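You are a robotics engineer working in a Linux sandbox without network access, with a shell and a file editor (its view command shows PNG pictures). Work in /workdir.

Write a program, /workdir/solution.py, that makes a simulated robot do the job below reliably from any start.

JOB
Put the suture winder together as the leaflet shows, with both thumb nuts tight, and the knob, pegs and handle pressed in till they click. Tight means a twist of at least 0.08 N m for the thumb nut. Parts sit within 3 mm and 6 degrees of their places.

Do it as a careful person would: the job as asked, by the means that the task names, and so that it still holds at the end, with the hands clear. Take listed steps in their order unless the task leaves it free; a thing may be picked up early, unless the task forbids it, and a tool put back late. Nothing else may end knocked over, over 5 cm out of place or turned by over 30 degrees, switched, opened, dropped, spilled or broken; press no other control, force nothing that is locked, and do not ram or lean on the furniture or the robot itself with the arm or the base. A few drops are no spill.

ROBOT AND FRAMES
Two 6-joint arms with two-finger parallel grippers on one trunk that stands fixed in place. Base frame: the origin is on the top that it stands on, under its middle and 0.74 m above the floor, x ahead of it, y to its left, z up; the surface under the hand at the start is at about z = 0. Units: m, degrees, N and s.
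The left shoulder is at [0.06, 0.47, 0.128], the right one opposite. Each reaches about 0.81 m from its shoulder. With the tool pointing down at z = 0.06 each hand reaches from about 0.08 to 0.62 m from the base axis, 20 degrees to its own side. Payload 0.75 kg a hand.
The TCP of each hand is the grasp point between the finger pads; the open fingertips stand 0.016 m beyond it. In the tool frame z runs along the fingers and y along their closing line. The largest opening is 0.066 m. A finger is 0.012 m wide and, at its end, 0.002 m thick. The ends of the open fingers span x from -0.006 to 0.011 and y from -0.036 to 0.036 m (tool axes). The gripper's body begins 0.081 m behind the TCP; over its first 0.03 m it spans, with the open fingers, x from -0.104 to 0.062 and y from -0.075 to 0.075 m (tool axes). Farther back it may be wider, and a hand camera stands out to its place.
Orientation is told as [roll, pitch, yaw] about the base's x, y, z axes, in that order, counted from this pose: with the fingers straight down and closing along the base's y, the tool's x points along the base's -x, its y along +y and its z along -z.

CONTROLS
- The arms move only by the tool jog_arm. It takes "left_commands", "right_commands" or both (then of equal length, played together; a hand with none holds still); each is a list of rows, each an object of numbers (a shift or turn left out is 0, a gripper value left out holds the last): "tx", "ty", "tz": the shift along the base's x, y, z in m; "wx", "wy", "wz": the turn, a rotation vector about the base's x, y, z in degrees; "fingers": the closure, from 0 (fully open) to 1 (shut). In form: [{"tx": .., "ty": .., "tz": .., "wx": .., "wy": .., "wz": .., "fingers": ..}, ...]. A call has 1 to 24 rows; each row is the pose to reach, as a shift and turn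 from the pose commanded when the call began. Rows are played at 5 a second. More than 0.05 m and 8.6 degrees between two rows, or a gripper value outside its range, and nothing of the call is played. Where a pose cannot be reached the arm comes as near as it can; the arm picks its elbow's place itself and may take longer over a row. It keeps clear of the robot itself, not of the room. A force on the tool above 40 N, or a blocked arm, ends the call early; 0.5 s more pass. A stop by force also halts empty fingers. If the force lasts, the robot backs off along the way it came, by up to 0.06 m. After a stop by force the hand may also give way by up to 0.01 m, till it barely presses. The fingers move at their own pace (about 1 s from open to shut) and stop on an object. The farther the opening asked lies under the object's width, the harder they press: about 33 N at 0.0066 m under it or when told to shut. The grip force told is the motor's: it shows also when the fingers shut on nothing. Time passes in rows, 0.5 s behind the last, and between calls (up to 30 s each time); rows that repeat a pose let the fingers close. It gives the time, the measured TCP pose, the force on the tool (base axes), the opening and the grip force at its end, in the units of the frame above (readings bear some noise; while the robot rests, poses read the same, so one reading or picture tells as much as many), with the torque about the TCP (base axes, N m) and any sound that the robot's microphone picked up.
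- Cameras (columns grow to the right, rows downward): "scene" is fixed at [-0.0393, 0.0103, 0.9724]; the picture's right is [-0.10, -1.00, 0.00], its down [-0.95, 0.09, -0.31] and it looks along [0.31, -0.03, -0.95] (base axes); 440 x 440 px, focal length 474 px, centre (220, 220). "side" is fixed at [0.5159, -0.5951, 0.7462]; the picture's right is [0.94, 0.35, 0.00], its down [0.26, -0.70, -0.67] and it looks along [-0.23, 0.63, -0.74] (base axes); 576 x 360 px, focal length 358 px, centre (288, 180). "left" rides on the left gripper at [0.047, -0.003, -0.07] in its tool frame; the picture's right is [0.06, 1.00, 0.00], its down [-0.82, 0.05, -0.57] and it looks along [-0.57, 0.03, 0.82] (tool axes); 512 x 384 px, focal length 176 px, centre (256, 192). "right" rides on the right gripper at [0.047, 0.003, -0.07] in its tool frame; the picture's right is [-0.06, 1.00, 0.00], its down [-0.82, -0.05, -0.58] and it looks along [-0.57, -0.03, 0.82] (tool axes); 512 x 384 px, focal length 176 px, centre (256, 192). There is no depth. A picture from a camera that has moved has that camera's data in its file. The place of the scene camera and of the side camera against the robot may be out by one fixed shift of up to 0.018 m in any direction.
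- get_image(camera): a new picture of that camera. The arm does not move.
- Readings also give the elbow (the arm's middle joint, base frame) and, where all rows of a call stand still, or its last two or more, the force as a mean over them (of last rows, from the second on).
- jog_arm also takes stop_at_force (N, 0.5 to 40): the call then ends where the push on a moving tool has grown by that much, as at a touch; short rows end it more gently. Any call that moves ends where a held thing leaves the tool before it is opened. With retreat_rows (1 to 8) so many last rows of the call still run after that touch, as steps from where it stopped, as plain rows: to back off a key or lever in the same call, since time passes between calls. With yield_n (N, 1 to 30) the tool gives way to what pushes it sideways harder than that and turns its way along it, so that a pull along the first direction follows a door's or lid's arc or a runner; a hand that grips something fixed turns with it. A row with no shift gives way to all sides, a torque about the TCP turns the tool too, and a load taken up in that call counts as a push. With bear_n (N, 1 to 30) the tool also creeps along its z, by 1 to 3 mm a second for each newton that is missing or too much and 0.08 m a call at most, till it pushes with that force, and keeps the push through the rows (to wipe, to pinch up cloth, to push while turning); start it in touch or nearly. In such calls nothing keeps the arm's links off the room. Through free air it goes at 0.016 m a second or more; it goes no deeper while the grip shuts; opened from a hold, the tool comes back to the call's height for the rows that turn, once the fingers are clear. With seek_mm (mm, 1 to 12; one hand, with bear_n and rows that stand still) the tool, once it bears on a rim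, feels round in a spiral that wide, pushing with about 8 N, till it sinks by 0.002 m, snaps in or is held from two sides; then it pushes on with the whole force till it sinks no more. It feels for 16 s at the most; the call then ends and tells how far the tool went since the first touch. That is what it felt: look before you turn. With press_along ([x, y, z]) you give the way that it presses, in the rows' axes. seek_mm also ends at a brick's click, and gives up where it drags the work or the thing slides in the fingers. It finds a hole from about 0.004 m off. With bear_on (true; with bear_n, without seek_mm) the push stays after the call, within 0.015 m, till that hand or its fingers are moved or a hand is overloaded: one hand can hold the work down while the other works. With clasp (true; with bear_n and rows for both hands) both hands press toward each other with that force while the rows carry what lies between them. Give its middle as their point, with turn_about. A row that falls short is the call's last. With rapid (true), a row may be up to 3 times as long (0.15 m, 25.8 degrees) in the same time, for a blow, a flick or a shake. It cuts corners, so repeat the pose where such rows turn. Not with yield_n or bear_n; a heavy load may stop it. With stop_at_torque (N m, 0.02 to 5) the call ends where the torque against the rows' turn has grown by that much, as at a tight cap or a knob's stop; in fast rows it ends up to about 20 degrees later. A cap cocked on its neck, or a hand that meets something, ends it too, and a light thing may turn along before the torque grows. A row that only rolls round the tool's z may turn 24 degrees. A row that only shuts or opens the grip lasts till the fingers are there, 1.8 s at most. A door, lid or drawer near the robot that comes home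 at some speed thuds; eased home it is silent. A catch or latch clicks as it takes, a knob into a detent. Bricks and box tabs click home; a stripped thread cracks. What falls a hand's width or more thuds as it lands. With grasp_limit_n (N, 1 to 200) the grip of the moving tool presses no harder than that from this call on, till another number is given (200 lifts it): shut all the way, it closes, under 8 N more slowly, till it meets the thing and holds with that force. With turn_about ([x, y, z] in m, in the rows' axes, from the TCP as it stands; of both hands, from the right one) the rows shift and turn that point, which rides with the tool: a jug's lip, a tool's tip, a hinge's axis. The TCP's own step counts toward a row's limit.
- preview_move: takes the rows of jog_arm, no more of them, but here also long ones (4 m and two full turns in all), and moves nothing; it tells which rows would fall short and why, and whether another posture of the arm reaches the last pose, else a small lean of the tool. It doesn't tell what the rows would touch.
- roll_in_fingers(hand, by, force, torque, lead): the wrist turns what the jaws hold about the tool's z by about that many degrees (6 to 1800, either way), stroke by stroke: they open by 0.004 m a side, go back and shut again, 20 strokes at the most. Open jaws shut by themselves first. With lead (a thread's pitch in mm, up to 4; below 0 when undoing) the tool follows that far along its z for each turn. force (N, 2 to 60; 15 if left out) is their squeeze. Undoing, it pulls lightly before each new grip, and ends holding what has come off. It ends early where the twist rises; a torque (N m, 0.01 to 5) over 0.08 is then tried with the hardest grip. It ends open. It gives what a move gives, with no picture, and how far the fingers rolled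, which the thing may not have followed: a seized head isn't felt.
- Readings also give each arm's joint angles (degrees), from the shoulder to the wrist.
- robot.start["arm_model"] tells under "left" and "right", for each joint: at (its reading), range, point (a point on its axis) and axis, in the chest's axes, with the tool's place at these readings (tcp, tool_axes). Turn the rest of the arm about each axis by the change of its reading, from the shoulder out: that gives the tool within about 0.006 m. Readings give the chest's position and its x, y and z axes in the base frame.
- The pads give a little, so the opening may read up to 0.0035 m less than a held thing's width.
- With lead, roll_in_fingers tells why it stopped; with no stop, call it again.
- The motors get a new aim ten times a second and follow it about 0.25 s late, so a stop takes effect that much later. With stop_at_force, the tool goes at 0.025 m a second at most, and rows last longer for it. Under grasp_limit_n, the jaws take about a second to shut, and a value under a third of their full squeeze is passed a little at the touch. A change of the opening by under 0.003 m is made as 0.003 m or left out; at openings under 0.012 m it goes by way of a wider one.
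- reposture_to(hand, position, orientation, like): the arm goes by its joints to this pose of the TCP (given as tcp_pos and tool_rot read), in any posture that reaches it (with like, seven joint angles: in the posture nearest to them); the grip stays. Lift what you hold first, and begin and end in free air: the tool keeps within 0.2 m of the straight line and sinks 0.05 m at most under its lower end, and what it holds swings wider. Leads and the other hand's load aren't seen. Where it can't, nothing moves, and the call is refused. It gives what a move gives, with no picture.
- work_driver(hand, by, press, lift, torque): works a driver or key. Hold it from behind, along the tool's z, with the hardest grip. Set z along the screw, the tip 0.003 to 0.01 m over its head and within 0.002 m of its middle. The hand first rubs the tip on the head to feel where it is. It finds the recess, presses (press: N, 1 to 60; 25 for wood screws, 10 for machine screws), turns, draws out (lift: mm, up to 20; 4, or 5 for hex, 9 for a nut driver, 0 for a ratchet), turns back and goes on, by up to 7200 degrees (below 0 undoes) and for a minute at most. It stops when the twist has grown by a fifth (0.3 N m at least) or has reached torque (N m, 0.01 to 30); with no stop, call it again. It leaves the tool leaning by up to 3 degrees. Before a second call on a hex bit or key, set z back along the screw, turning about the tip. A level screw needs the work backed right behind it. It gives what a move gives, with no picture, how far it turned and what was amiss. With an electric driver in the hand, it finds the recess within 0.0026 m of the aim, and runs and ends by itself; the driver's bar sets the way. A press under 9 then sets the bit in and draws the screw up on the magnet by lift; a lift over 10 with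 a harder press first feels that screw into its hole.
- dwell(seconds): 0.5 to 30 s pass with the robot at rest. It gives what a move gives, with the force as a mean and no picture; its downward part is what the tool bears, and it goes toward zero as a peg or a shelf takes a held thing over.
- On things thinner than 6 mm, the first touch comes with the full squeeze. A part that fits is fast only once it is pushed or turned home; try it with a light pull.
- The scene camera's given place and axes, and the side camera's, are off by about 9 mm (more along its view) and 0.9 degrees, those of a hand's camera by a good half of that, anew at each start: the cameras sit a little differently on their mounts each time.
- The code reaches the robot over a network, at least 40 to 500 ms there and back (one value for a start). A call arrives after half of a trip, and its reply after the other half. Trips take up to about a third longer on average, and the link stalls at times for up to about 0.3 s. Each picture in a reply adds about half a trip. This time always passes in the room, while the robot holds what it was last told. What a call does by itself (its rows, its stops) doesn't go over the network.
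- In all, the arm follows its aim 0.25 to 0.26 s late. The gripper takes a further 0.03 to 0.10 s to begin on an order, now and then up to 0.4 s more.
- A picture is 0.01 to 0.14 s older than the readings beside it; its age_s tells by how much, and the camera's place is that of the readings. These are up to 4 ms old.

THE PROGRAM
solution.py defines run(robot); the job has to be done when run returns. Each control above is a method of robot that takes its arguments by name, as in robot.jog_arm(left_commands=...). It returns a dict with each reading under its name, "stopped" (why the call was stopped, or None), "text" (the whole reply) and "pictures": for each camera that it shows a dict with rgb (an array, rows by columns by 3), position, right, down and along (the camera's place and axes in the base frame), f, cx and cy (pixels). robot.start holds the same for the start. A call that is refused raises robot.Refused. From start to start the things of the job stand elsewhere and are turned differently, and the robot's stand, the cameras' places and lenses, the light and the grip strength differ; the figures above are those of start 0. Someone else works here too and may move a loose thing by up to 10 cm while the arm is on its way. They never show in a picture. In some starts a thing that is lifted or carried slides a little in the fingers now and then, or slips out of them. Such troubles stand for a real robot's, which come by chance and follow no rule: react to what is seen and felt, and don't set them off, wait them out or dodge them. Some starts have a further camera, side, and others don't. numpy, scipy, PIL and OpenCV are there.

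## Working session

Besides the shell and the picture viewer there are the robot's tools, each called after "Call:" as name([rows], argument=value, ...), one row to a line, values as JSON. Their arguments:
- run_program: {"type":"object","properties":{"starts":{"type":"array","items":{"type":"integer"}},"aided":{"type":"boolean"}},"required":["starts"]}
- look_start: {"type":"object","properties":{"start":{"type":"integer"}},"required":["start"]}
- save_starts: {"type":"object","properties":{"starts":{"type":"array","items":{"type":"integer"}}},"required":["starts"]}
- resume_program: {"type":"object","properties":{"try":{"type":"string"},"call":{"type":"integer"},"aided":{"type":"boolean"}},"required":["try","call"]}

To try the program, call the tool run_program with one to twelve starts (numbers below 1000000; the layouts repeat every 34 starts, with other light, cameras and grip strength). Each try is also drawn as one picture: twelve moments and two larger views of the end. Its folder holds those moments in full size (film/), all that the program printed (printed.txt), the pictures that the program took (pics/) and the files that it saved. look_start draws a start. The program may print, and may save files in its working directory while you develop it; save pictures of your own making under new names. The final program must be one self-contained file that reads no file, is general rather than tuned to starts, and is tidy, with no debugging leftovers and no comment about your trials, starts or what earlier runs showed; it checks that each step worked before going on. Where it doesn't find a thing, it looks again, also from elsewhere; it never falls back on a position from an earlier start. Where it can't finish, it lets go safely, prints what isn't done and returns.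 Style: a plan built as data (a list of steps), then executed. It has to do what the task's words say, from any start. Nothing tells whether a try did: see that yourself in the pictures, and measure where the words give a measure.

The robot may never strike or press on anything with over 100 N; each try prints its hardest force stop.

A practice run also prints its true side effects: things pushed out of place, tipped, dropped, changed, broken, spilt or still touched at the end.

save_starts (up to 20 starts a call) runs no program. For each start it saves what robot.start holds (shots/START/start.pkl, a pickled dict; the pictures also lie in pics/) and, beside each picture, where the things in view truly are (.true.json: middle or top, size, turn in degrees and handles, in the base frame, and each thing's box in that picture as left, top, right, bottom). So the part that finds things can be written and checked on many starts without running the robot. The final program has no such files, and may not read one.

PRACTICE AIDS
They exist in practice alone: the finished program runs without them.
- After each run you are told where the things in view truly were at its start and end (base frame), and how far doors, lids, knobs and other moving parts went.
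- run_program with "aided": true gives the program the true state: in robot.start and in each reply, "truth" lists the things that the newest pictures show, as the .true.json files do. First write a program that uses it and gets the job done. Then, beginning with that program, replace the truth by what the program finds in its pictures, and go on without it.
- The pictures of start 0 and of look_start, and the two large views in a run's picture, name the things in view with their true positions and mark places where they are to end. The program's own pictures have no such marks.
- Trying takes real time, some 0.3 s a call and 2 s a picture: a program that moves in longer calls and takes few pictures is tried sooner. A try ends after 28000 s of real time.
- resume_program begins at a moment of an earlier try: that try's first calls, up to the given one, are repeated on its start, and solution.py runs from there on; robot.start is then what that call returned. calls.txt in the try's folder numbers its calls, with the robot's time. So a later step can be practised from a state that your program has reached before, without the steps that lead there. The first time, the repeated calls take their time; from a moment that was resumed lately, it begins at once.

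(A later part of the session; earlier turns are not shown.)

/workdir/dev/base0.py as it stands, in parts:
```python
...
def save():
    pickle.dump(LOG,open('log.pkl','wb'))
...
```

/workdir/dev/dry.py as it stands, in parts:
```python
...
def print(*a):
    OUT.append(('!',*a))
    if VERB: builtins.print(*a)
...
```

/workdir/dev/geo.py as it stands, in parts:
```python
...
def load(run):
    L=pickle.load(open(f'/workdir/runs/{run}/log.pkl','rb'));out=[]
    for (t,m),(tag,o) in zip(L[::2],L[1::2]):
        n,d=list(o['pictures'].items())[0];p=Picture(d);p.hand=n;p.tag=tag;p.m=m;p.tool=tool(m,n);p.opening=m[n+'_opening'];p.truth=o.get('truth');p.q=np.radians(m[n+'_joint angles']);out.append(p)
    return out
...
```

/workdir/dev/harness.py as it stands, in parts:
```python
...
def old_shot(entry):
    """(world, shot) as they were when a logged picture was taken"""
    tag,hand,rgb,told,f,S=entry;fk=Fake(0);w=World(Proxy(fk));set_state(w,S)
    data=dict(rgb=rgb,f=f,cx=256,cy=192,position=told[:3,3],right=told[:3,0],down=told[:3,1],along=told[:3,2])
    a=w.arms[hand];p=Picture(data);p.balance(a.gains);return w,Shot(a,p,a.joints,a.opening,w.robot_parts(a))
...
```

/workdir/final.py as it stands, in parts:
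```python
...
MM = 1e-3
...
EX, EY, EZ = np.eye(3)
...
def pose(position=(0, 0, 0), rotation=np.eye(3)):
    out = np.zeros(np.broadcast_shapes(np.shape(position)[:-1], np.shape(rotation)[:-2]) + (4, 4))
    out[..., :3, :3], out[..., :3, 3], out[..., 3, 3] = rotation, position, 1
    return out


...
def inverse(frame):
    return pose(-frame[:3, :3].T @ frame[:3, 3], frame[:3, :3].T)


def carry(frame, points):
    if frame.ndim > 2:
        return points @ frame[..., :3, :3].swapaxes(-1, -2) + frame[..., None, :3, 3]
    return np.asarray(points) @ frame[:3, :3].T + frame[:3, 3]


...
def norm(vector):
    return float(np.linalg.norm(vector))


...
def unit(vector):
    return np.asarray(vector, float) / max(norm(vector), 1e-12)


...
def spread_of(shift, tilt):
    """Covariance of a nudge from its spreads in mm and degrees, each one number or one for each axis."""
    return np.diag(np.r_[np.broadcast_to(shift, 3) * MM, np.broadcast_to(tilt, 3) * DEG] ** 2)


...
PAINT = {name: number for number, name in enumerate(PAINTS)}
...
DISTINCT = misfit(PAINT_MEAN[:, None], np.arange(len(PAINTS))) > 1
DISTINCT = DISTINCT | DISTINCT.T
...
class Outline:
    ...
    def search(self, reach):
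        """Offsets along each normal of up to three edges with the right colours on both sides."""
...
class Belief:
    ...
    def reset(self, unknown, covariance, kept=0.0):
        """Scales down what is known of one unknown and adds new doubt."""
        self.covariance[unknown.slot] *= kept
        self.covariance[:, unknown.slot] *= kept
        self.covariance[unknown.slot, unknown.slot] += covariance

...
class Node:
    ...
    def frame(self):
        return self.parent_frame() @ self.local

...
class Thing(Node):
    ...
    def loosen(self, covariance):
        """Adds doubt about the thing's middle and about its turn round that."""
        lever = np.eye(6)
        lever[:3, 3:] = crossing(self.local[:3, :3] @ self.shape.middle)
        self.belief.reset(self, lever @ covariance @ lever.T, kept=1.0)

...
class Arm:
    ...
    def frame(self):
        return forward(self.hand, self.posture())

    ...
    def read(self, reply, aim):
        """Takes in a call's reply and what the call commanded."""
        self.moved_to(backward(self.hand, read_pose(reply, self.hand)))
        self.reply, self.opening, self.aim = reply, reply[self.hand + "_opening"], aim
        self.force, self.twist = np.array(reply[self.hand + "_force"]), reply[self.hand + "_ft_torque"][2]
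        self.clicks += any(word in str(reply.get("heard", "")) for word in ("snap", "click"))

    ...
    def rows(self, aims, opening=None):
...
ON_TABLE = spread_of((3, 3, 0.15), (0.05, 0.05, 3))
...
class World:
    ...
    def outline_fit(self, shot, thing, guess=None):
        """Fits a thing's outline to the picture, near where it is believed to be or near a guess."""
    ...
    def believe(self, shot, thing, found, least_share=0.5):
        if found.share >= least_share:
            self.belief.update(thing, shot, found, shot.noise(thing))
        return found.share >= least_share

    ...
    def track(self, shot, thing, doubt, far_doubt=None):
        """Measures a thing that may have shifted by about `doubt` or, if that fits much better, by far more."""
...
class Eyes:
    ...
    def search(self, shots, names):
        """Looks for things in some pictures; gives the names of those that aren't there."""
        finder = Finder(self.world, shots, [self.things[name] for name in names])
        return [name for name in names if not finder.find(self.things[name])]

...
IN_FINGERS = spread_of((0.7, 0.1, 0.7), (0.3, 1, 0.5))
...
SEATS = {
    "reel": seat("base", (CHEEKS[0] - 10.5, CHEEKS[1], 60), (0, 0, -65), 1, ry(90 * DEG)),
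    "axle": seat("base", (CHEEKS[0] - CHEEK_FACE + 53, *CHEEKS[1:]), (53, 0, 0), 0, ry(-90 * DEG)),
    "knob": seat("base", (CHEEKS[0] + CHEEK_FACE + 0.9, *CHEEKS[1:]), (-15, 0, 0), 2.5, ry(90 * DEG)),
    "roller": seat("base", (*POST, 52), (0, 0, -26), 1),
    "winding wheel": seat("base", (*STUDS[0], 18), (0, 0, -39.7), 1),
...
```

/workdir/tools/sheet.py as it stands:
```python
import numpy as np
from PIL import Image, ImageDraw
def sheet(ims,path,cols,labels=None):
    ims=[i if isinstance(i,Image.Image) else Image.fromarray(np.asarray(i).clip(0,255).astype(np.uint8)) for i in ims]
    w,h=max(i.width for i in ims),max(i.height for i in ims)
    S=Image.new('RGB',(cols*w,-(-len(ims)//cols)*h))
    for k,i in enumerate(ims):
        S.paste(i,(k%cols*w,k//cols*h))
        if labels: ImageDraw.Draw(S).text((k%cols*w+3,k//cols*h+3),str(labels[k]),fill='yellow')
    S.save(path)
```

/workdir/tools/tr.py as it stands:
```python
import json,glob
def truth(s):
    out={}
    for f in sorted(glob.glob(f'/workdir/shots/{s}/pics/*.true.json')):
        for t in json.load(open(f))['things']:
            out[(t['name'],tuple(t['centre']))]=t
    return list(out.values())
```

View /workdir/tmp/a.png

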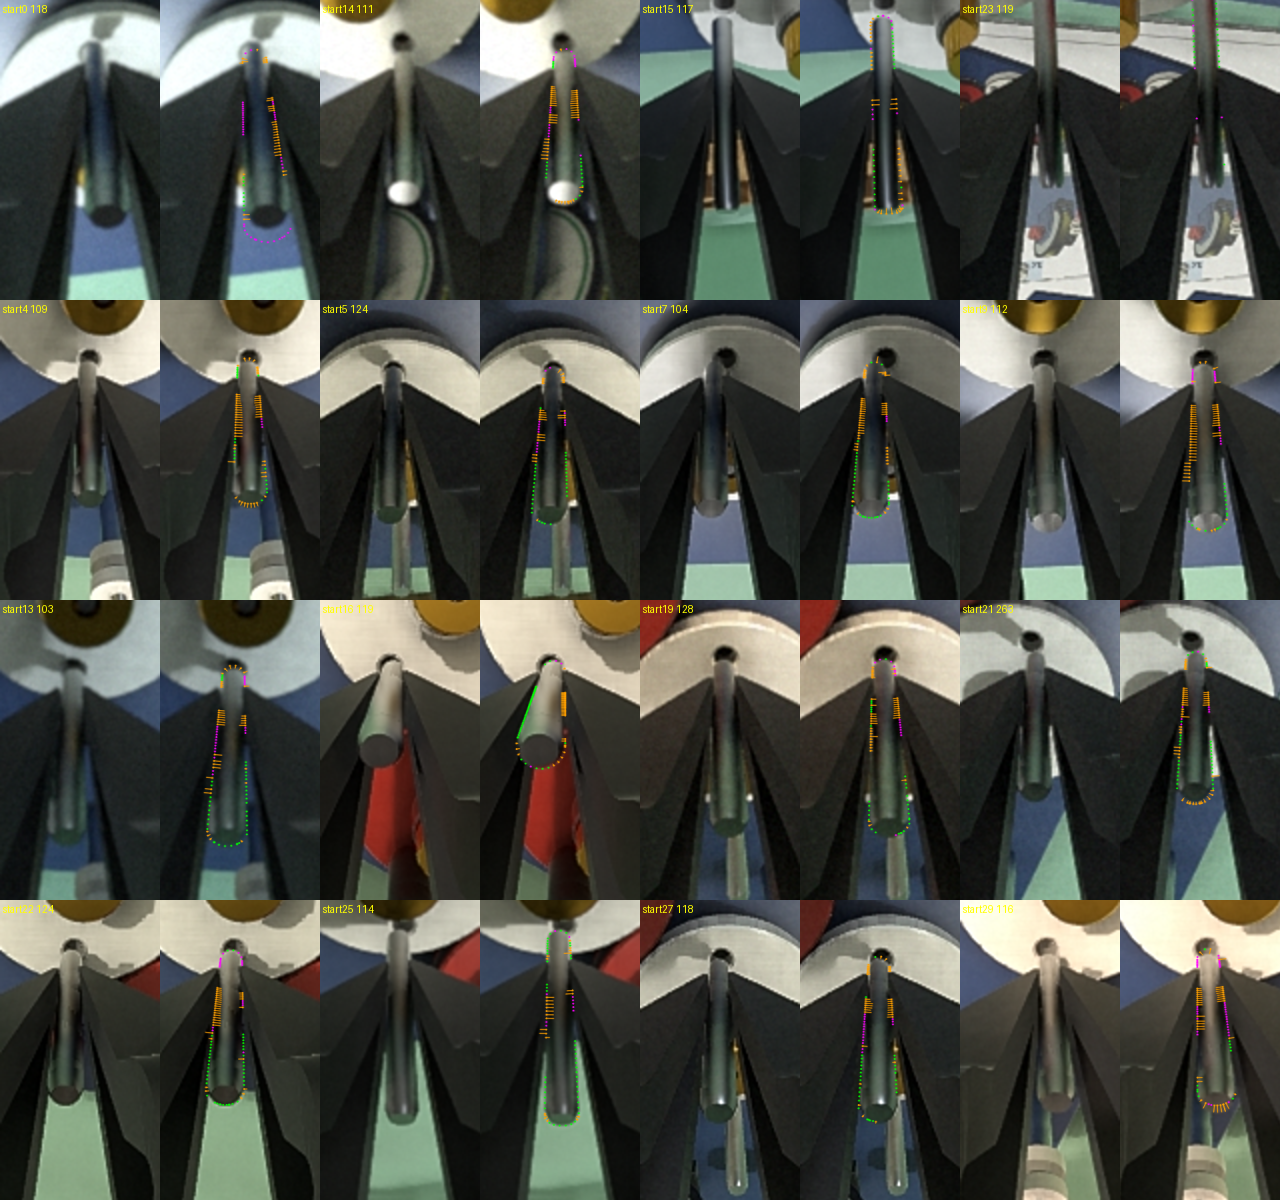

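```bash
cd /workdir && cat > tmp/p2.py <<'E'
exec(open('/workdir/dev/lib.py').read());exec(open('/workdir/dev/harness.py').read())
H=[h for h in pickle.load(open('/workdir/tmp/held.pkl','rb')) if 'peg' in h[2]][::3]
log=lambda *a:None
mode=sys.argv[1]
if mode!='old': DISTINCT[PAINT['steel'],PAINT['finger']]=DISTINCT[PAINT['finger'],PAINT['steel']]=False
R=[]
for run_,i,name,e in H:
    row=[]
    for slide in (0,-8*MM,5*MM):
        w,sh=old_shot(e);t=w.things[name];l0=t.local.copy()
        t.local=t.local@pose((0,0,slide));t.loosen(IN_FINGERS)
        if slide:
            ax=t.local[:3,2]*6*MM;t.loosen(np.pad(np.outer(ax,ax),(0,3)))
        f=w.outline_fit(sh,t);w.believe(sh,t,f,0)
        d=inverse(l0)@t.local;row+=[f.share,f.points,d[2,3]/MM,norm(d[:2,3])/MM]
    R.append(row)
R=np.array(R);np.save(f'/workdir/tmp/p2_{mode}.npy',R)
for k in range(3):
    print('share',np.percentile(R[:,4*k],[5,25,50,75]),'pts',np.percentile(R[:,4*k+1],[5,50]),'|dz|',np.percentile(abs(R[:,4*k+2]),[50,75,90,95]),'lat',np.percentile(R[:,4*k+3],[50,75,90,95]))
    if k:
        bad=abs(R[:,4*k+2]-R[:,2])>2;print('  bad',bad.sum(),'of',len(bad),'shares',np.sort(R[bad,4*k]))
E
(python3 tmp/p2.py old > tmp/o1.txt 2>&1 &  python3 tmp/p2.py new > tmp/o2.txt 2>&1; wait); cut -c1-250 tmp/o1.txt tmp/o2.txt
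```

```text
share [0.19 0.29 0.39 0.48] pts [59.5 87. ] |dz| [0.15 0.3  0.5  0.58] lat [0.19 0.46 0.91 0.99]
share [0.09 0.2  0.31 0.42] pts [51. 80.] |dz| [5.15 6.3  7.46 8.04] lat [0.2  0.48 0.71 0.8 ]
  bad 70 of 91 shares [0.06 0.07 0.07 0.08 0.09 0.09 0.11 0.11 0.14 0.15 0.15 0.15 0.16 0.16 0.17 0.18 0.18 0.18 0.19 0.2  0.2  0.2  0.2  0.2  0.22 0.22 0.22 0.24 0.24 0.25 0.25 0.27 0.27 0.27 0.27 0.28 0.29 0.29 0.29
 0.3  0.3  0.3  0.31 0.32 0.32 0.33 0.34 0.34 0.35 0.36 0.37 0.37 0.37 0.38 0.38 0.39 0.4  0.4  0.41 0.42 0.43 0.43 0.44 0.45 0.46 0.49 0.5  0.51 0.51 0.53]
share [0.16 0.27 0.38 0.47] pts [61.5 88. ] |dz| [0.69 1.57 3.28 4.51] lat [0.17 0.34 0.65 0.74]
  bad 15 of 91 shares [0.06 0.06 0.12 0.21 0.22 0.22 0.24 0.25 0.27 0.28 0.38 0.39 0.42 0.47 0.54]
share [0.23 0.52 0.67 0.79] pts [10. 39.] |dz| [0.16 0.27 0.49 0.58] lat [0.24 0.47 0.93 1.  ]
share [0.03 0.3  0.45 0.63] pts [ 5. 38.] |dz| [5.41 6.64 8.   8.01] lat [0.24 0.49 0.69 1.01]
  bad 70 of 91 shares [0.   0.   0.   0.   0.   0.05 0.06 0.07 0.11 0.16 0.16 0.17 0.18 0.21 0.21 0.22 0.23 0.27 0.27 0.29 0.3  0.3  0.3  0.31 0.33 0.33 0.35 0.36 0.36 0.37 0.38 0.39 0.39 0.4  0.4  0.4  0.41 0.41 0.42
 0.43 0.44 0.44 0.46 0.46 0.47 0.47 0.48 0.49 0.5  0.5  0.5  0.52 0.52 0.53 0.59 0.59 0.59 0.6  0.62 0.62 0.62 0.62 0.63 0.63 0.68 0.69 0.7  0.7  0.7  0.88]
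share [0.19 0.5  0.64 0.79] pts [10.5 39. ] |dz| [0.77 1.59 4.06 5.01] lat [0.23 0.42 0.68 0.89]
  bad 16 of 91 shares [0.   0.12 0.14 0.17 0.2  0.21 0.42 0.5  0.52 0.54 0.58 0.61 0.63 0.8  0.85 0.89]
```

```bash
cd /workdir && grep -h "shifted" runs/03[013]_*/dev.txt runs/029_*/dev.txt | grep -v -E "shifted (base|rest|block)" | cut -c1-110 | head -50; python3 - <<'E' | cut -c1-200
import glob,re
import numpy as np
for f in sorted(glob.glob('/workdir/runs/03[013]_*/dev.txt')):
    cur=None;prev=None;out=[]
    for l in open(f):
        if l.startswith('=='): cur=l.split(' call')[0][9:];prev=None
        if 'closed' in l or 'feed' in l: prev=None if 'closed' in l else 'x'
        m=re.search(r'in hand .*?\[(.*?)\]',l)
        if m and not isinstance(prev,str):
            v=np.array(m.group(1).split(),float)
            if prev is not None and (np.abs(v-prev)[:3].max()>1.8 or np.abs(v-prev)[3:].max()>4): out.append(f'{cur} {np.round(v-prev,1)}')
            prev=v
    if out: print(f.split('/')[-2],out)
E
```

```text
   shifted roller ((0.36), (0.66)) [ 0.17 -0.45 -1.61 11.64  0.67  0.81]
   shifted first nut ((0.45), (0.62)) [-0.38  2.02 -3.19 -0.88  0.16  0.03]
   shifted reel ((0.36), (0.67)) [ 0.11 -2.32  2.99 -0.05  0.45 -0.48]
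   shifted second peg ((0.54), (0.7)) [ 0.28 -1.18  0.59  1.24  0.4  -0.02]
   shifted second peg ((0.41), (0.73)) [ 0.22  1.32  0.96 -1.12  0.3   0.07]
   shifted reel ((0.43), (0.66)) [ 0.08 -4.25  5.49 -0.04 -0.3  -0.59]
   shifted first nut ((0.62), (0.77)) [ 0.02 -0.27  0.24  5.26 -1.08 -1.57]
   shifted first peg ((0.34), (0.56)) [-1.61  0.27  0.24 -0.09 -0.35 -0.24]
   shifted handle ((0.53), (0.69)) [-0.98 -0.18 -2.98  1.7   0.65 -1.63]
   shifted first peg ((0.55), (0.84)) [-0.15  0.16  0.46 -0.03 -0.02 -0.01]
   shifted second peg ((0.69), (0.86)) [ 0.11  1.17  1.21 -0.31  0.07  0.09]
   shifted first nut ((0.55), (0.76)) [ 0.09 -1.44  0.39  4.27 -0.65 -0.03]
   shifted roller ((0.78), (0.95)) [-0.01  0.3   0.56 -1.4   0.14 -0.11]
   shifted knob ((0.64), (0.84)) [ 0.01 -0.78 -1.53 11.03 -2.38  0.47]
   shifted axle ((0.57), (0.8)) [-0.7  -0.2   3.64  0.36  0.13 -1.46]
   shifted axle ((0.53), (0.75)) [-0.04 -0.84  3.83 -0.02  0.15 -0.36]
   shifted crank wheel ((0.62), (0.85)) [-0.13 -0.4   0.84  0.56 -0.86  1.49]
   shifted axle ((0.53), (0.7)) [-0.1   0.14 -0.16  1.28  0.1  -0.06]
   shifted axle ((0.61), (0.77)) [-0.6  -0.53  2.26  0.19  0.27 -0.68]
   shifted handle ((0.41), (0.67)) [-0.2  -0.58  1.2   1.78 -0.97  0.52]
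   shifted first nut ((0.64), (0.81)) [ 0.51 -0.36  1.83  3.12 -0.95  0.05]
   shifted knob ((0.56), (0.76)) [-0.33  0.4  -2.94 -2.07  0.11 -0.34]
   shifted second nut ((0.62), (0.85)) [-0.26  1.48  4.04 -8.19  0.39 -0.09]
   shifted second nut ((0.74), (0.96)) [-0.04 -1.19 -0.35  6.85 -0.35 -0.11]
030_start26 ['reel [ 0.7  0.2  5.4 -0.4  0.1  0.2]', 'axle [-0.4  0.3  2.2  0.1 -1.9  0.4]']
030_start4 ['reel [ 0.2 -0.1  4.1  0.1 -0.6 -0. ]']
030_start5 ['reel [ 0.3 -0.1 10.5  0.3 -0.8 -0.2]', 'first nut [ 0.1 -0.   0.6  1.5  6.2 -0.6]']
030_start7 ['reel [-0.7  0.1  2.8 -0.5  0.5 -0. ]']
030_start9 ['reel [ 0.3  0.   4.2 -0.1 -0.1 -0.2]']
031_start16 ['crank wheel [-1.8  0.   2.6  0.1 -0.2  0.2]']
031_start19 ['crank wheel [ 0.2  0.1  2.7 -0.1  0.1 -1. ]']
031_start20 ['first nut [0.1 0.2 2.1 0.3 3.1 0.2]']
031_start22 ['crank wheel [ 0.1  0.   4.3 -0.  -0.3 -0.4]', 'handle [ 0.4 -0.  -2.1  0.   2.4 -0. ]']
031_start25 ['winding wheel [ 1.1  0.   2.6 -0.2 -0.  -0.3]']
033_start34 ['reel [ 1.1  0.1  3.8  0.  -0.  -0.6]', 'crank wheel [-1.9 -0.2  6.1 -0.1 -0.3  2.6]']
033_start41 ['winding wheel [ 0.1  0.   2.2 -0.  -0.5 -0.2]']
033_start55 ['crank wheel [ 0.1  0.1  5.2 -0.1 -0.5  0.4]']
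033_start60 ['reel [ 0.2 -0.   4.   0.1 -0.   0.1]']
```

```bash
cd /workdir && cat > tmp/p3.py <<'E'
exec(open('/workdir/dev/lib.py').read());exec(open('/workdir/dev/harness.py').read())
H=[h for h in pickle.load(open('/workdir/tmp/held.pkl','rb')) if 'peg' in h[2]][int(sys.argv[1])::2]
log=lambda *a:None
DISTINCT[PAINT['steel'],PAINT['finger']]=DISTINCT[PAINT['finger'],PAINT['steel']]=False
SL=np.arange(-12,12.1,1.5);R=[];t0=time.time()
for run_,i,name,e in H:
    w,sh=old_shot(e);t=w.things[name];l0=t.local.copy();t.loosen(IN_FINGERS);row=[]
    for s in SL:
        t.local=l0@pose((0,0,s*MM));f=w.outline_fit(sh,t)
        d=inverse(inverse(sh.frame())@sh.arm.frame()@l0)@f.frame
        row.append((f.points,f.plain_share,d[2,3]/MM))
    R.append((run_,i,np.array(row)))
pickle.dump(R,open(f'/workdir/tmp/p3_{sys.argv[1]}.pkl','wb'));print((time.time()-t0)/len(H))
E
(python3 tmp/p3.py 0 > tmp/o1.txt 2>&1 &  python3 tmp/p3.py 1 > tmp/o2.txt 2>&1; wait); cut -c1-250 tmp/o1.txt tmp/o2.txt
cat > tmp/p4.py <<'E'
import pickle,numpy as np
np.set_printoptions(precision=1,suppress=True,linewidth=220)
R=sorted(pickle.load(open('tmp/p3_0.pkl','rb'))+pickle.load(open('tmp/p3_1.pkl','rb')),key=lambda r:r[:2])
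for b in (0.2,0.35,0.5):
    sc=[r[2][:,0]*(r[2][:,1]-b) for r in R]
    best=np.array([r[2][s.argmax(),2] for r,s in zip(R,sc)])
    gain=np.array([s.max()-s[7:10].max() for s in sc])
    lead=np.array([s[7:10].max()-np.r_[s[:5],s[12:]].max() for s in sc])
    print(b,'right',(abs(best)<2).mean(),'false gains',np.sort(gain[abs(best)>2])[-12:],'lead pct',np.percentile(lead,[10,25,50,75]))
b=.35
for r in R:
    s=r[2][:,0]*(r[2][:,1]-b)
    if s.max()-s[7:10].max()>4: print(r[0],r[1],s.round().astype(int))
E
python3 tmp/p4.py | cut -c1-220 | head -40
```

```text
0.2436540389762205
0.24600337007466486
0.2 right 0.75 false gains [4.2 4.2 4.6 4.8 5.2 5.2 5.4 6.2 6.6 7.  7.2 7.8] lead pct [-0.8  1.7  5.   8.8]
0.35 right 0.7426470588235294 false gains [4.  4.2 4.2 4.3 4.6 4.6 4.8 5.1 6.3 6.3 6.6 6.9] lead pct [-0.8  1.3  4.3  8. ]
0.5 right 0.7095588235294118 false gains [4.  4.5 4.5 4.5 5.  5.5 5.5 6.  6.  6.  6.  6. ] lead pct [-1.4  1.   4.   7. ]
030_start0 118 [-4 -8 -5  4  7  6 15  9 10 10 11  0  1  0 -5 -6 -6]
030_start0 120 [ 6  9 13 13 11 11 12  7  8  7  9 10 -2 -2  1  1 -6]
030_start23 118 [-20 -18 -14 -14 -12 -12 -11 -10 -11 -11 -10 -10  -7  -6  -6  -6  -6]
030_start23 131 [0 0 0 0 0 0 0 0 0 0 0 0 0 0 4 0 4]
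030_start5 125 [ 8  6  7  6 10 11 10 12 11 13 13 12 10 14 11 16 17]
031_start20 105 [  3  -1  -1  -3 -10  -3   2   2   3   6  12  -3  -2   0  -1  -1   1]
033_start35 114 [ -6  -7  12   9   9   7   7   6   7  -6  -2 -11 -10 -13 -15 -14 -18]
033_start35 115 [  5  -1   7   5   5   1   1   1  -3  -4  -5  -5 -11 -11  -1 -10 -10]
033_start35 117 [  0   0  12  11   9  10   7   5   5   4  -4  -6  -7  -4 -12 -13 -14]
033_start38 115 [ 2  4  5  8 11 10 22 16 13 14 13 11  2  0  1  1  0]
033_start55 113 [-7 -5 -2 -3 -3 -1 -6  0  0  0  0  6 -1 -7 -7 -9 -9]
033_start60 112 [0 0 0 0 0 0 0 0 0 0 0 0 0 0 0 5 3]
```

```bash
cd /workdir && cat > tmp/p5.py <<'E'
exec(open('/workdir/dev/lib.py').read());exec(open('/workdir/dev/harness.py').read())
H=pickle.load(open('/workdir/tmp/held.pkl','rb'));log=lambda *a:None
kind=sys.argv[1]
import itertools
D0=DISTINCT.copy();rows=[]
for (run_,name),g in itertools.groupby(H,key=lambda h:(h[0],h[2])):
    g=list(g)
    if kind not in name or len(g)!=4: continue
    res=[]
    for mode in('none','old','new'):
        DISTINCT[:]=D0
        if mode=='new': DISTINCT[PAINT['steel'],PAINT['finger']]=DISTINCT[PAINT['finger'],PAINT['steel']]=False
        local=None
        for _,i,_,e in g[:3]:
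            w,sh=old_shot(e);t=w.things[name]
            if local is not None: t.local=local;w.belief.reset(t,cov)
            w.track(sh,w.things['base'],0*ON_TABLE,ON_TABLE)
            if mode!='none': w.track(sh,t,IN_FINGERS)
            local=t.local.copy();cov=w.belief.covariance[t.slot,t.slot].copy()
        w,sh=old_shot(g[3][3]);t=w.things[name];t.local=local
        w.track(sh,w.things['base'],0*ON_TABLE,ON_TABLE)
        host=w.things[SEATS[name].host];w.track(sh,host,spread_of(0.1,(0.05,0.05,3)))
        tip=carry(t.frame(),[0,0,0.005]);hole=carry(host.frame(),SEATS[name].frame[:3,3]);rad=unit((hole-host.frame()[:3,3])*[1,1,0])
        x=sh.arm.frame()[:3,0]*[1,1,0]
        res+=[(tip-hole)@rad/MM,(tip-hole)@np.cross(EZ,rad)/MM]
    rows.append(res+[unit(x)@rad,unit(x)@np.cross(EZ,rad)])
R=np.array(rows);np.save(f'/workdir/tmp/p5_{kind}.npy',R)
for k,m in enumerate(('none','old','new')):
    ex=R[:,2*k]*R[:,6]+R[:,2*k+1]*R[:,7];ey=-R[:,2*k]*R[:,7]+R[:,2*k+1]*R[:,6]
    print(kind,m,len(R),'radial rms %.2f'%np.sqrt(np.mean(R[:,2*k]**2)),'tool x mean %.2f sd %.2f; y mean %.2f sd %.2f'%(ex.mean(),ex.std(),ey.mean(),ey.std()),'median x %.2f'%np.median(ex))
E
(python3 tmp/p5.py peg > tmp/o1.txt 2>&1 &  python3 tmp/p5.py handle > tmp/o2.txt 2>&1; wait); cut -c1-250 tmp/o1.txt tmp/o2.txt
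```

```text
peg none 66 radial rms 0.79 tool x mean 0.06 sd 0.82; y mean 0.09 sd 0.75 median x 0.15
peg old 66 radial rms 0.72 tool x mean -0.14 sd 0.75; y mean 0.09 sd 0.74 median x -0.08
peg new 66 radial rms 0.88 tool x mean -0.54 sd 0.81; y mean -0.02 sd 0.83 median x -0.39
handle none 14 radial rms 1.24 tool x mean 0.02 sd 1.36; y mean 0.35 sd 0.91 median x 0.54
handle old 14 radial rms 1.33 tool x mean -0.52 sd 1.18; y mean 0.43 sd 0.80 median x -0.46
handle new 14 radial rms 1.33 tool x mean -0.52 sd 1.18; y mean 0.43 sd 0.80 median x -0.46
```

```bash
cd /workdir && sed -n 75,141p src/i_grip.py; sed -n 261,319p src/h2_find.py; grep -n "NESTS" -A6 src/h2_find.py | head -24; cat tools/ed.py | head -30
```

```text
    def hover(self):
        return backward(self.arm.hand, shifted(self.tool, self.away))


NO_STANCE = Stance(None, None, None, None, 0.0, np.inf)


class Site:
    """Where a part is to be taken or left, with the obstacles for each arm that may do it.

    The open fingers need `slack` on each side. `away` leads to where the hand hovers: a shift, or a distance back
    along the fingers.
    """

    def __init__(self, kind, frame, obstacles, slack, away):
        self.kind, self.frame, self.obstacles, self.slack, self.away = kind, frame, obstacles, slack, away
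        self.choices, self.best = functools.cache(self.choices), functools.cache(self.best)

    def raised(self, height):
        return Site(self.kind, shifted(self.frame, height * EZ), self.obstacles, self.slack, self.away)

    def choices(self, arm, grip):
        """Tool poses, ways out, postures and costs for each turn round the part's axis, whatever is in the way."""
        tools = self.frame @ TURNS[self.kind] @ inverse(grip.hold)
        aways = -self.away * tools[:, :3, 2] if np.isscalar(self.away) else np.tile(self.away, (len(tools), 1))
        postures = backward(arm.hand, shifted(tools[:, None], aways[:, None] * np.c_[[0, 0.3, 0.65, 1]]))
        usable = (leeway(postures).min(1) > 2 * DEG) & (abs(np.diff(postures, axis=1)).max((1, 2)) < 0.6)
        return tools, aways, postures, np.where(usable, strain(postures, tools[:, None]).mean(1), np.inf)

    def bound(self, arm, grip):
        return self.choices(arm, grip)[3].min()

    def best(self, arm, grip):
        tools, aways, postures, costs = self.choices(arm, grip)
        opening = min(grip.width + 2 * self.slack, FULL_OPENING)
        balls, obstacles, best = hand_balls(opening), self.obstacles[arm], NO_STANCE
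        for k in np.argsort(costs):
            if costs[k] + 0.1 >= best.cost:
                break
            middles, radii = arm_balls(arm.hand, postures[k], balls)
            fingers = radii < 0.011
            far = obstacles.gaps(middles[:, ~fingers], radii[~fingers]).min()
            if far < 3 * MM:
                continue
            shut = carry(tools[k], hand_balls(grip.width)[fingers[:len(balls)], :3])
            near = obstacles.gaps(np.stack([shut, *middles[:2, fingers]]), radii[fingers]).min()
            cost = costs[k] + 1.5 * np.exp(-near / (2 * MM)) + 3 * np.exp(-far / (5 * MM))
            if near > 0.3 * MM and cost < best.cost:
                best = Stance(arm, grip, tools[k], aways[k], opening, cost)
        return best

    def stances(self, grips):
        """The best stance for each arm and grip that has one, the cheapest first."""
        found = (self.best(arm, grip) for arm in self.obstacles for grip in grips)
        return sorted((stance for stance in found if stance is not NO_STANCE), key=lambda stance: stance.cost)

    def match(self, stances, worst=np.inf):
        """The easiest carry between here and one of some stances elsewhere: its cost and its two stances."""
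        best = (np.inf, None, None)
        for there in stances:
            choice = (there.arm, there.grip)
            if there.cost < worst and there.arm in self.obstacles and there.cost + self.bound(*choice) < worst:
                if there.cost + self.best(*choice).cost < worst:
                    worst = there.cost + self.best(*choice).cost
                    best = (worst, self.best(*choice), there)
        return best
        if look.twin < 360 and carry(frame, thing.shape.middle)[2] < thing.shape.radius + 0.002:
            pivot = pose(carry(frame, np.array(look.anchor) * MM))
            found = rated(self.tried(thing.kind, pivot @ spins(look.twin) @ inverse(pivot) @ frame))
            log("  twins", [round(float(m), 2) for m, _ in found])
            frame = max(found, key=lambda entry: entry[0] + 0.6 * any(alike(thing, entry[1], at) for at in trusted),
                        default=(0, frame))[1]
        return frame

    def find(self, thing, places=()):
        """Looks for a thing, first where it was, at the given places and in its nests; believes it if it is there."""
        host, nests = NESTS.get(thing.kind, ("base", []))
        host = self.world.things[host]
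        nests = [host.frame() @ nest for nest in nests if host.known]
        places = list(places) + nests
        frame = self.choose(thing, [thing.frame()] * thing.known + places, [thing.frame()] * thing.ends_known + places)
        if frame is None:
            return False
        self.sought.remove(thing)
        scans = self.views(thing.shape, frame, 4)
        slack = 2 + thing.shape.radius / MM / 20
        nest = next((nest for nest in nests if norm(carry(nest - frame, thing.shape.middle)) < 0.01), None)
        if nest is not None and thing.kind == "peg":
            frame, slack = nest, 0.7
        thing.put(None if nest is None else host, frame, spread_of((slack, slack, 0.3), (0.1, 0.1, 4)))
        self.refine(thing, scans)
        if thing.kind in KEY_HOLES:
            thing.put(None, self.keyed(thing, thing.frame(), scans), spread_of((1, 1, 0.3), (0.1, 0.1, 4)))
            self.refine(thing, scans[:2])
        self.pile(thing)
        for scan in self.scans:
            scan.expect([(thing.shape, scan.view @ thing.frame())])
        return True

    def refine(self, thing, scans):
        for scan in scans:
            self.world.measure(scan.shot, thing)

    def calibrate(self):
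        """Learns the arms' errors and the cameras' mounts from how the base looks in each picture."""
        world, base = self.world, self.world.things["base"]
        scans, guesses = self.views(base.shape, base.frame(), len(self.scans)), []
        for scan in scans:
            frame = base.frame()
            for reach, swing in ((0.06, 10 * DEG), (0.02, 4 * DEG)):
                _, frame = self.climb("base", frame, [scan], reach, swing)
            guesses.append(scan.view @ frame)
        for _ in range(2):
            for arm in world.arms.values():
                arm.forget()
            base.put(None, base.frame(), spread_of((30, 30, 0.1), (0.05, 0.05, 5)))
            for scan in self.scans:
                world.measure_fingers(scan.shot)
            seen = set()
            for k, shot in enumerate(scan.shot for scan in scans):
                found = world.outline_fit(shot, base, shot.frame() @ guesses[k])
                good = world.believe(shot, base, found, 0.6)
                guesses[k] = found.frame if good else inverse(shot.frame()) @ base.frame()
                seen |= {shot.arm} if good else set()
        return seen
47:NESTS = {
48-    "reel": ("rest", [at_mm(-10.5, 40, 54.5, ry(90 * DEG))]),
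49-    "axle": ("rest", [at_mm(9, -50, 21.8, ry(-90 * DEG))]),
50-    "knob": ("rest", [at_mm(40.2, -48.8, 21.5, ry(90 * DEG))]),
51-    "peg": ("block", [at_mm(x, 0, 7) for x in BLOCK_HOLES]),
52-}
53-KEY_HOLES = {"winding wheel": np.array([(-PEG_CIRCLE, 0, 13), (PEG_CIRCLE, 0, 13)]) * MM,
--
223:        guests = {other.kind for other in self.sought if NESTS.get(other.kind, ("",))[0] == thing.name}
224:        nested = [score for kind in guests for score, _ in self.tried(kind, frame @ np.array(NESTS[kind][1]), 0)]
225-        extent = 1 if thing.kind in GRIPS else min(sum(found.points for found in fits) * MM / thing.shape.radius, 1)
226-        return score + extent * np.mean([found.plain_share for found in fits] or 0) + 0.3 * sum(nested)
227-
228-    def keyed(self, thing, frame, scans):
229-        """The wheel turned so that its holes lie on the dark spots."""
230-        frames, darkness = frame @ spins(3), 0
--
271:        host, nests = NESTS.get(thing.kind, ("base", []))
272-        host = self.world.things[host]
273-        nests = [host.frame() @ nest for nest in nests if host.known]
274-        places = list(places) + nests
275-        frame = self.choose(thing, [thing.frame()] * thing.known + places, [thing.frame()] * thing.ends_known + places)
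276-        if frame is None:
277-            return False
def sub(p,*pairs):
    p='/workdir/src/'+p if not p.startswith('/') else p
    s=open(p).read()
    for a,b in pairs:
        if isinstance(a,tuple): i=s.index(a[0]);j=s.index(a[1],i) if a[1] else len(s);s=s[:i]+b+s[j:]
        else:
            assert a in s,(p,a);s=s.replace(a,b)
    open(p,'w').write(s)
```

```bash
cd /workdir && grep -l "slipped out" runs/*/printed.txt runs/*/dev.txt 2>/dev/null | tr '\n' ' '; grep -h "slipped out" runs/*/printed.txt | sort | uniq -c | cut -c1-140; python3 - <<'E' | cut -c1-220
import glob,pickle
for f in sorted(glob.glob('/workdir/runs/0[23][0-9]_*/dev.txt')):
    if 'slipped out' not in open(f).read(): continue
    try: C=pickle.load(open(f.replace('dev.txt','log.pkl'),'rb'))['calls']
    except Exception as e: continue
    for k,(n,tag,fn,a,o) in enumerate(C):
        if 'left the tool' in str(o.get('stopped')):
            h='left' if 'left_commands' in a else 'right'
            print(f.split('/')[-2],n,tag,o[h+'_tcp_pos'],C[k-1][4].get(h+'_tcp_pos'),o.get('heard'))
E
cat dev/opts.py 2>/dev/null
```

```text
runs/025_start3/printed.txt runs/028_start12/printed.txt runs/029_start10/printed.txt runs/031_start25/printed.txt runs/032_start35/printed.txt runs/034_start53/printed.txt runs/034_start57/printed.txt runs/025_start3/dev.txt runs/028_start12/dev.txt runs/029_start10/dev.txt runs/031_start25/dev.txt       1 Mishap with the crank wheel: the crank wheel slipped out of the left hand.
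      1 Mishap with the crank wheel: the crank wheel slipped out of the right hand.
      3 Mishap with the first nut: the first nut slipped out of the right hand.
      1 Mishap with the first nut: the winding wheel slipped out of the left hand.
      1 Mishap with the first peg: the reel slipped out of the right hand.
      1 Mishap with the second nut: the second nut slipped out of the right hand.
025_start3 119 first nut [0.1176, -0.2709, 0.0564] [0.1175, -0.2716, 0.0214] None
025_start3 474 second nut [0.3547, -0.0666, 0.0727] [0.3634, -0.0674, 0.0719] None
028_start12 286 crank wheel [0.2261, 0.0272, 0.1139] None None
031_start25 289 first nut [0.3435, 0.0108, 0.0734] None None
TRIES=5
```

```bash
cd /workdir && sed -n 1,227p src/h2_find.py
```

```text
# ---------------------------------------------------------------- finding things

def spins(step, full=360):
    return pose(rotation=rz(np.radians(np.arange(0, full, step))))


@dataclass
class Look:
    """A thing's most telling patch: its paint, radius and middle (mm); and the tilts at which the thing can rest,
    the usual one first, each with the span of turns on the table that look different; and the turn after which
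    it looks nearly the same."""
    paint: str
    size: float
    anchor: tuple
    tilts: dict
    twin: float = 360


LOOKS = {
    "base": Look("blue", 100, (0, 0, 14), {0: 360}, 180),
    "leaflet": Look("blue", 30, (80, -71, 44), {0: 360}),
    "rest": Look("wood", 85, (0, 0, 10), {0: 360}, 90),
    "block": Look("wood", 35, (0, 0, 14), {0: 180}),
    "reel": Look("black", 30, (0, 0, 10.5), {90: 180, 0: 1}),
    "axle": Look("black", 11, (0, 0, 61), {80.8: 360, 180: 1}),
    "knob": Look("red", 11, (0, 0, 9), {90: 360, 0: 1, 180: 1}, 180),
    "roller": Look("white", 12, (0, 0, 10), {0: 1, 90: 180}),
    "winding wheel": Look("white", 41, (0, 0, 10), {0: 1}),
    "crank wheel": Look("red", 36, (0, 0, 10), {0: 1}),
    "nut": Look("brass", 11, (0, 0, 6), {0: 1, 90: 180}),
    "peg": Look("steel", 10, (0, 0, 31), {90: 180}),
    "handle": Look("black", 11, (0, 0, 28), {90: 360}, 180),
}


@functools.cache
def resting(kind, tilt=None):
    """The pose in which a thing rests at a tilt, with its patch over the origin."""
    tilt = next(iter(LOOKS[kind].tilts)) if tilt is None else tilt
    rotation = ry(tilt * DEG)
    lowest = (SHAPES[kind].skin(0.002)[0] @ rotation[2]).min() if tilt else 0
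    return pose(-np.r_[(rotation @ LOOKS[kind].anchor)[:2] * MM, lowest], rotation)


NESTS = {
    "reel": ("rest", [at_mm(-10.5, 40, 54.5, ry(90 * DEG))]),
    "axle": ("rest", [at_mm(9, -50, 21.8, ry(-90 * DEG))]),
    "knob": ("rest", [at_mm(40.2, -48.8, 21.5, ry(90 * DEG))]),
    "peg": ("block", [at_mm(x, 0, 7) for x in BLOCK_HOLES]),
}
KEY_HOLES = {"winding wheel": np.array([(-PEG_CIRCLE, 0, 13), (PEG_CIRCLE, 0, 13)]) * MM,
             "crank wheel": np.array([(HANDLE_CIRCLE, 0, 13)]) * MM}


def likeness(hues, paint):
    """How likely hues are for a paint, with room for odd ones."""
    return (1 + misfit(hues, paint) / 6) ** -4.5 / PAINT_SPREAD.prod(1)[paint]


def alike(thing, frame, other):
    """Whether two poses have a thing at about the same spot with its axis the same way."""
    return frame[:3, 2] @ other[:3, 2] > 0.85 and norm(carry(frame - other, thing.shape.middle)) < 0.012


class Scan:
    """A picture set against all that is expected in it, to find what isn't."""

    def __init__(self, shot, bodies):
        self.shot, self.picture, self.eye = shot, shot.picture, shot.frame()
        self.view, self.hues = inverse(self.eye), hue(shot.picture.smooth)
        pixels = np.mgrid[1:self.picture.size[1]:3, 1:self.picture.size[0]:3][::-1].transpose(1, 2, 0)
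        self.rays = self.picture.rays(pixels)
        self.depth, self.paint = np.full(pixels.shape[:2], np.inf), np.full(pixels.shape[:2], PAINT["any"])
        self.expect(bodies)

    def expect(self, bodies):
        depth, paint = (found.reshape(self.depth.shape) for found in cast(bodies, self.rays.reshape(-1, 3)))
        self.paint, self.depth = np.where(depth < self.depth, paint, self.paint), np.minimum(depth, self.depth)

    def at(self, points, margin=0.004):
        """For points in the robot's axes: whether they can be seen, their hues, and the paint expected there."""
        seen = points @ self.view[:3, :3].T + self.view[:3, 3]
        pixels = self.picture.project(seen)
        column, row = np.moveaxis((pixels + 0.5).clip(0, self.picture.size - 1).astype(int), -1, 0)
        behind, depth = self.paint[row // 3, column // 3], self.depth[row // 3, column // 3]
        visible = (seen[..., 2] > 0.02) & self.picture.inside(pixels, 1) & (seen[..., 2] < depth + margin)
        return visible & (behind != PAINT["mask"]), self.hues[row, column], behind

    def chances(self, points, paints, margin=0.004):
        """The chances that points show the paints, what is expected behind them, or something else; 0 if hidden."""
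        visible, hues, behind = self.at(points, margin)
        chances = np.array([likeness(hues, paints), likeness(hues, behind) + 0.3 * likeness(hues, PAINT["table"]),
                            0.5 * likeness(hues, PAINT["any"])])
        return chances * (visible / chances.sum(0))

    def template(self, shape, frame):
        """Points on the face that a shape shows, their paints, and points just outside its outline."""
        local = self.view @ frame
        corners = self.picture.project(carry(local, shape.skin(shape.radius / 4)[0]))
        low, high = (corner.clip(-60, self.picture.size + 60) for corner in (corners.min(0), corners.max(0)))
        step = max(np.sqrt((high - low).prod() / 300), 0.8)
        pixels = np.stack(np.meshgrid(*(np.arange(a - 2.5 * step, b + 3 * step, step) for a, b in zip(low, high))), -1)
        rays = self.picture.rays(pixels)
        depth, paint = (a.reshape(rays.shape[:2]) for a in cast([(shape, local)], rays.reshape(-1, 3)))
        depth = np.minimum(depth, 9.0)
        near, far = (cv2.erode(depth, np.ones((size, size))) for size in (3, 5))
        inside, halo = (depth < 9) & (paint != PAINT["mask"]), (far < 9) & (near == 9)
        return (carry(self.eye, rays[inside] * depth[inside, None]), paint[inside],
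                carry(self.eye, rays[halo] * far[halo, None]))

    def agreement(self, template, moves, lonely):
        """How well a template, moved in each of some ways, agrees with the picture, and how much of it is seen.

        `lonely` is how much it counts that its surroundings look as expected.
        """
        points, paints, halo = template
        if len(points) < 6 or len(halo) < 6:
            return np.zeros((2, len(moves)))
        own, usual, odd = self.chances(carry(moves, points), paints).mean(-1)
        more, _, clutter = self.chances(carry(moves, halo), np.bincount(paints).argmax()).mean(-1)
        return np.array([own - lonely * (more + clutter), own + usual + odd])


class Finder:
    """Searches some pictures for things."""

    CELL = 0.005

    def __init__(self, world, shots, things):
        self.world, self.sought = world, list(things)
        self.scans = [Scan(shot, world.bodies(shot, things)) for shot in shots]
        self.grid = np.mgrid[tuple(slice(*span, self.CELL) for span in Obstacles.WALLS.T)].transpose(1, 2, 0)
        self.heights = np.zeros(self.grid.shape[:2])
        self.usable = np.min([norm_of(self.grid - shoulder[:2]) for shoulder in SHOULDERS.values()], 0) < 0.75
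        self.usable &= norm_of(self.grid) > 0.065
        for (x, y, _), (back, radius) in itertools.product(SHOULDERS.values(), ((0, 0.12), (0.13, 0.09))):
            self.usable &= norm_of(self.grid - (x - back, y)) > radius
        for thing in world.known():
            if thing not in things and not isinstance(thing.parent, Arm):
                self.pile(thing)

    def cells(self, points):
        return tuple(((points[..., :2] - self.grid[0, 0]) / self.CELL + 0.5).astype(int)
                     .clip(0, np.array(self.heights.shape) - 1).T)

    def pile(self, thing):
        if thing.kind == "leaflet":
            local = carry(inverse(thing.frame()), np.dstack([self.grid, 0 * self.heights]))
            self.usable &= (abs(local[..., :2]) > thing.shape.high[:2] + 0.01).any(-1)
        else:
            points = thing.points()
            np.maximum.at(self.heights, self.cells(points), points[:, 2])
            self.usable[self.cells(points)] &= thing.shape.radius > 0.04

    def seeds(self, kind, count):
        """Spots where the pictures agree on a patch of the thing's paint and size."""
        look, votes = LOOKS[kind], np.zeros((2, *self.heights.shape))
        points = np.dstack([self.grid, self.heights + carry(resting(kind), np.array(look.anchor) * MM)[2]])
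        for scan in self.scans:
            chances = scan.chances(points, PAINT[look.paint], 0.01)
            votes += np.array([chances[0], chances.sum(0)]) / norm_of(points - scan.eye[:3, 3]).clip(0.15)
        votes, size = self.usable * votes[0] / (votes[1] + 1), 0.5 * look.size * MM / self.CELL
        merit = cv2.GaussianBlur(votes, (0, 0), size) - cv2.GaussianBlur(votes, (0, 0), 2.2 * size)
        for _ in range(count):
            best = np.unravel_index(merit.argmax(), merit.shape)
            if merit[best] < 0.015:
                return
            merit[norm_of(self.grid - self.grid[best]) < 2 * look.size * MM] = 0
            yield np.r_[self.grid[best], self.heights[best]]

    def views(self, shape, frame, count):
        """The scans that show the most of a shape."""
        points = carry(frame, shape.skin(shape.radius / 2)[0])
        merits = [scan.at(points)[0].mean() ** 2 / (norm(points.mean(0) - scan.eye[:3, 3]) + 0.1)
                  for scan in self.scans]
        return [self.scans[k] for k in np.argsort(merits)[::-1][:count] if merits[k] > 0.1]

    def climb(self, kind, frame, scans, reach, swing, lonely=1.0):
        """Shifts and turns a pose on the table to where it agrees best with the scans; gives its score too."""
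        templates = [scan.template(SHAPES[kind], frame) for scan in scans]
        middle = pose(carry(frame, np.array(LOOKS[kind].anchor) * MM))
        steps = np.array(list(itertools.product((0, -1, 1), (0, -1, 1), (0, -1, 1) if swing else (0,))))
        move, lonely = np.zeros(3), lonely * np.interp(SHAPES[kind].radius, (0.06, 0.12, 0.25), (1.5, 0.8, 0.2))
        for scale in (0.6, 0.4, 0.25, 0.12):
            tries = move + scale * steps * [reach, reach, swing]
            moves = middle @ pose(tries * [1, 1, 0], rz(tries[:, 2])) @ inverse(middle)
            total, seen = sum(scan.agreement(template, moves, lonely) for scan, template in zip(scans, templates))
            scores = total / (0.7 * seen + 0.3 * len(scans))
            move, score, best = tries[scores.argmax()], scores.max(), moves[scores.argmax()]
        return score, best @ frame

    def tried(self, kind, frames, lonely=1.0):
        """Scores of poses as they are, give or take a little."""
        return [self.climb(kind, frame, scans, 0.005, 0, lonely) for frame in frames
                if (scans := self.views(SHAPES[kind], frame, 4))]

    def anywhere(self, kind, count, views):
        """Up to `count` scored poses in which a thing may lie about, sifted by so many views."""
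        look, shape, rough, found = LOOKS[kind], SHAPES[kind], [], []
        scale = np.repeat([min(shape.radius, 0.08), 0.8], 3)
        for spot in self.seeds(kind, 2 * views):
            for order, (tilt, span) in enumerate(look.tilts.items()):
                for frame in pose(spot) @ spins(30, span) @ resting(kind, tilt):
                    scans, swing = self.views(shape, frame, 4), (span > 1) * 15 * DEG
                    if scans:
                        score, frame = self.climb(kind, frame, scans[:views], 0.7 * look.size * MM, swing)
                        rough.append((score - 0.1 * bool(order), 0.1 * bool(order), frame, scans, swing))
        for _, handicap, frame, scans, swing in sorted(rough, key=lambda entry: -entry[0]):
            if len(found) < count and all(norm(difference(frame, other) / scale) > 0.7 for _, other in found):
                for share in (1, 0.4):
                    score, frame = self.climb(kind, frame, scans, 0.4 * share * look.size * MM, share * swing)
                found.append((score - handicap, frame))
        return [(score, frame) for score, frame in found
                if shape.radius > 0.04 or self.usable[self.cells(carry(frame, shape.middle))]]

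    def merit(self, thing, score, frame):
        """Adds to a pose's score how well its edges fit, and how well the parts that nest in the thing do."""
        scans, doubt = self.views(thing.shape, frame, 3), spread_of(2 + thing.shape.radius / MM / 20, 3)
        fits = [fit(scan.picture, thing.shape, scan.view @ frame, doubt, self.world.bodies(scan.shot, self.sought))
                for scan in scans]
        guests = {other.kind for other in self.sought if NESTS.get(other.kind, ("",))[0] == thing.name}
        nested = [score for kind in guests for score, _ in self.tried(kind, frame @ np.array(NESTS[kind][1]), 0)]
        extent = 1 if thing.kind in GRIPS else min(sum(found.points for found in fits) * MM / thing.shape.radius, 1)
        return score + extent * np.mean([found.plain_share for found in fits] or 0) + 0.3 * sum(nested)
```

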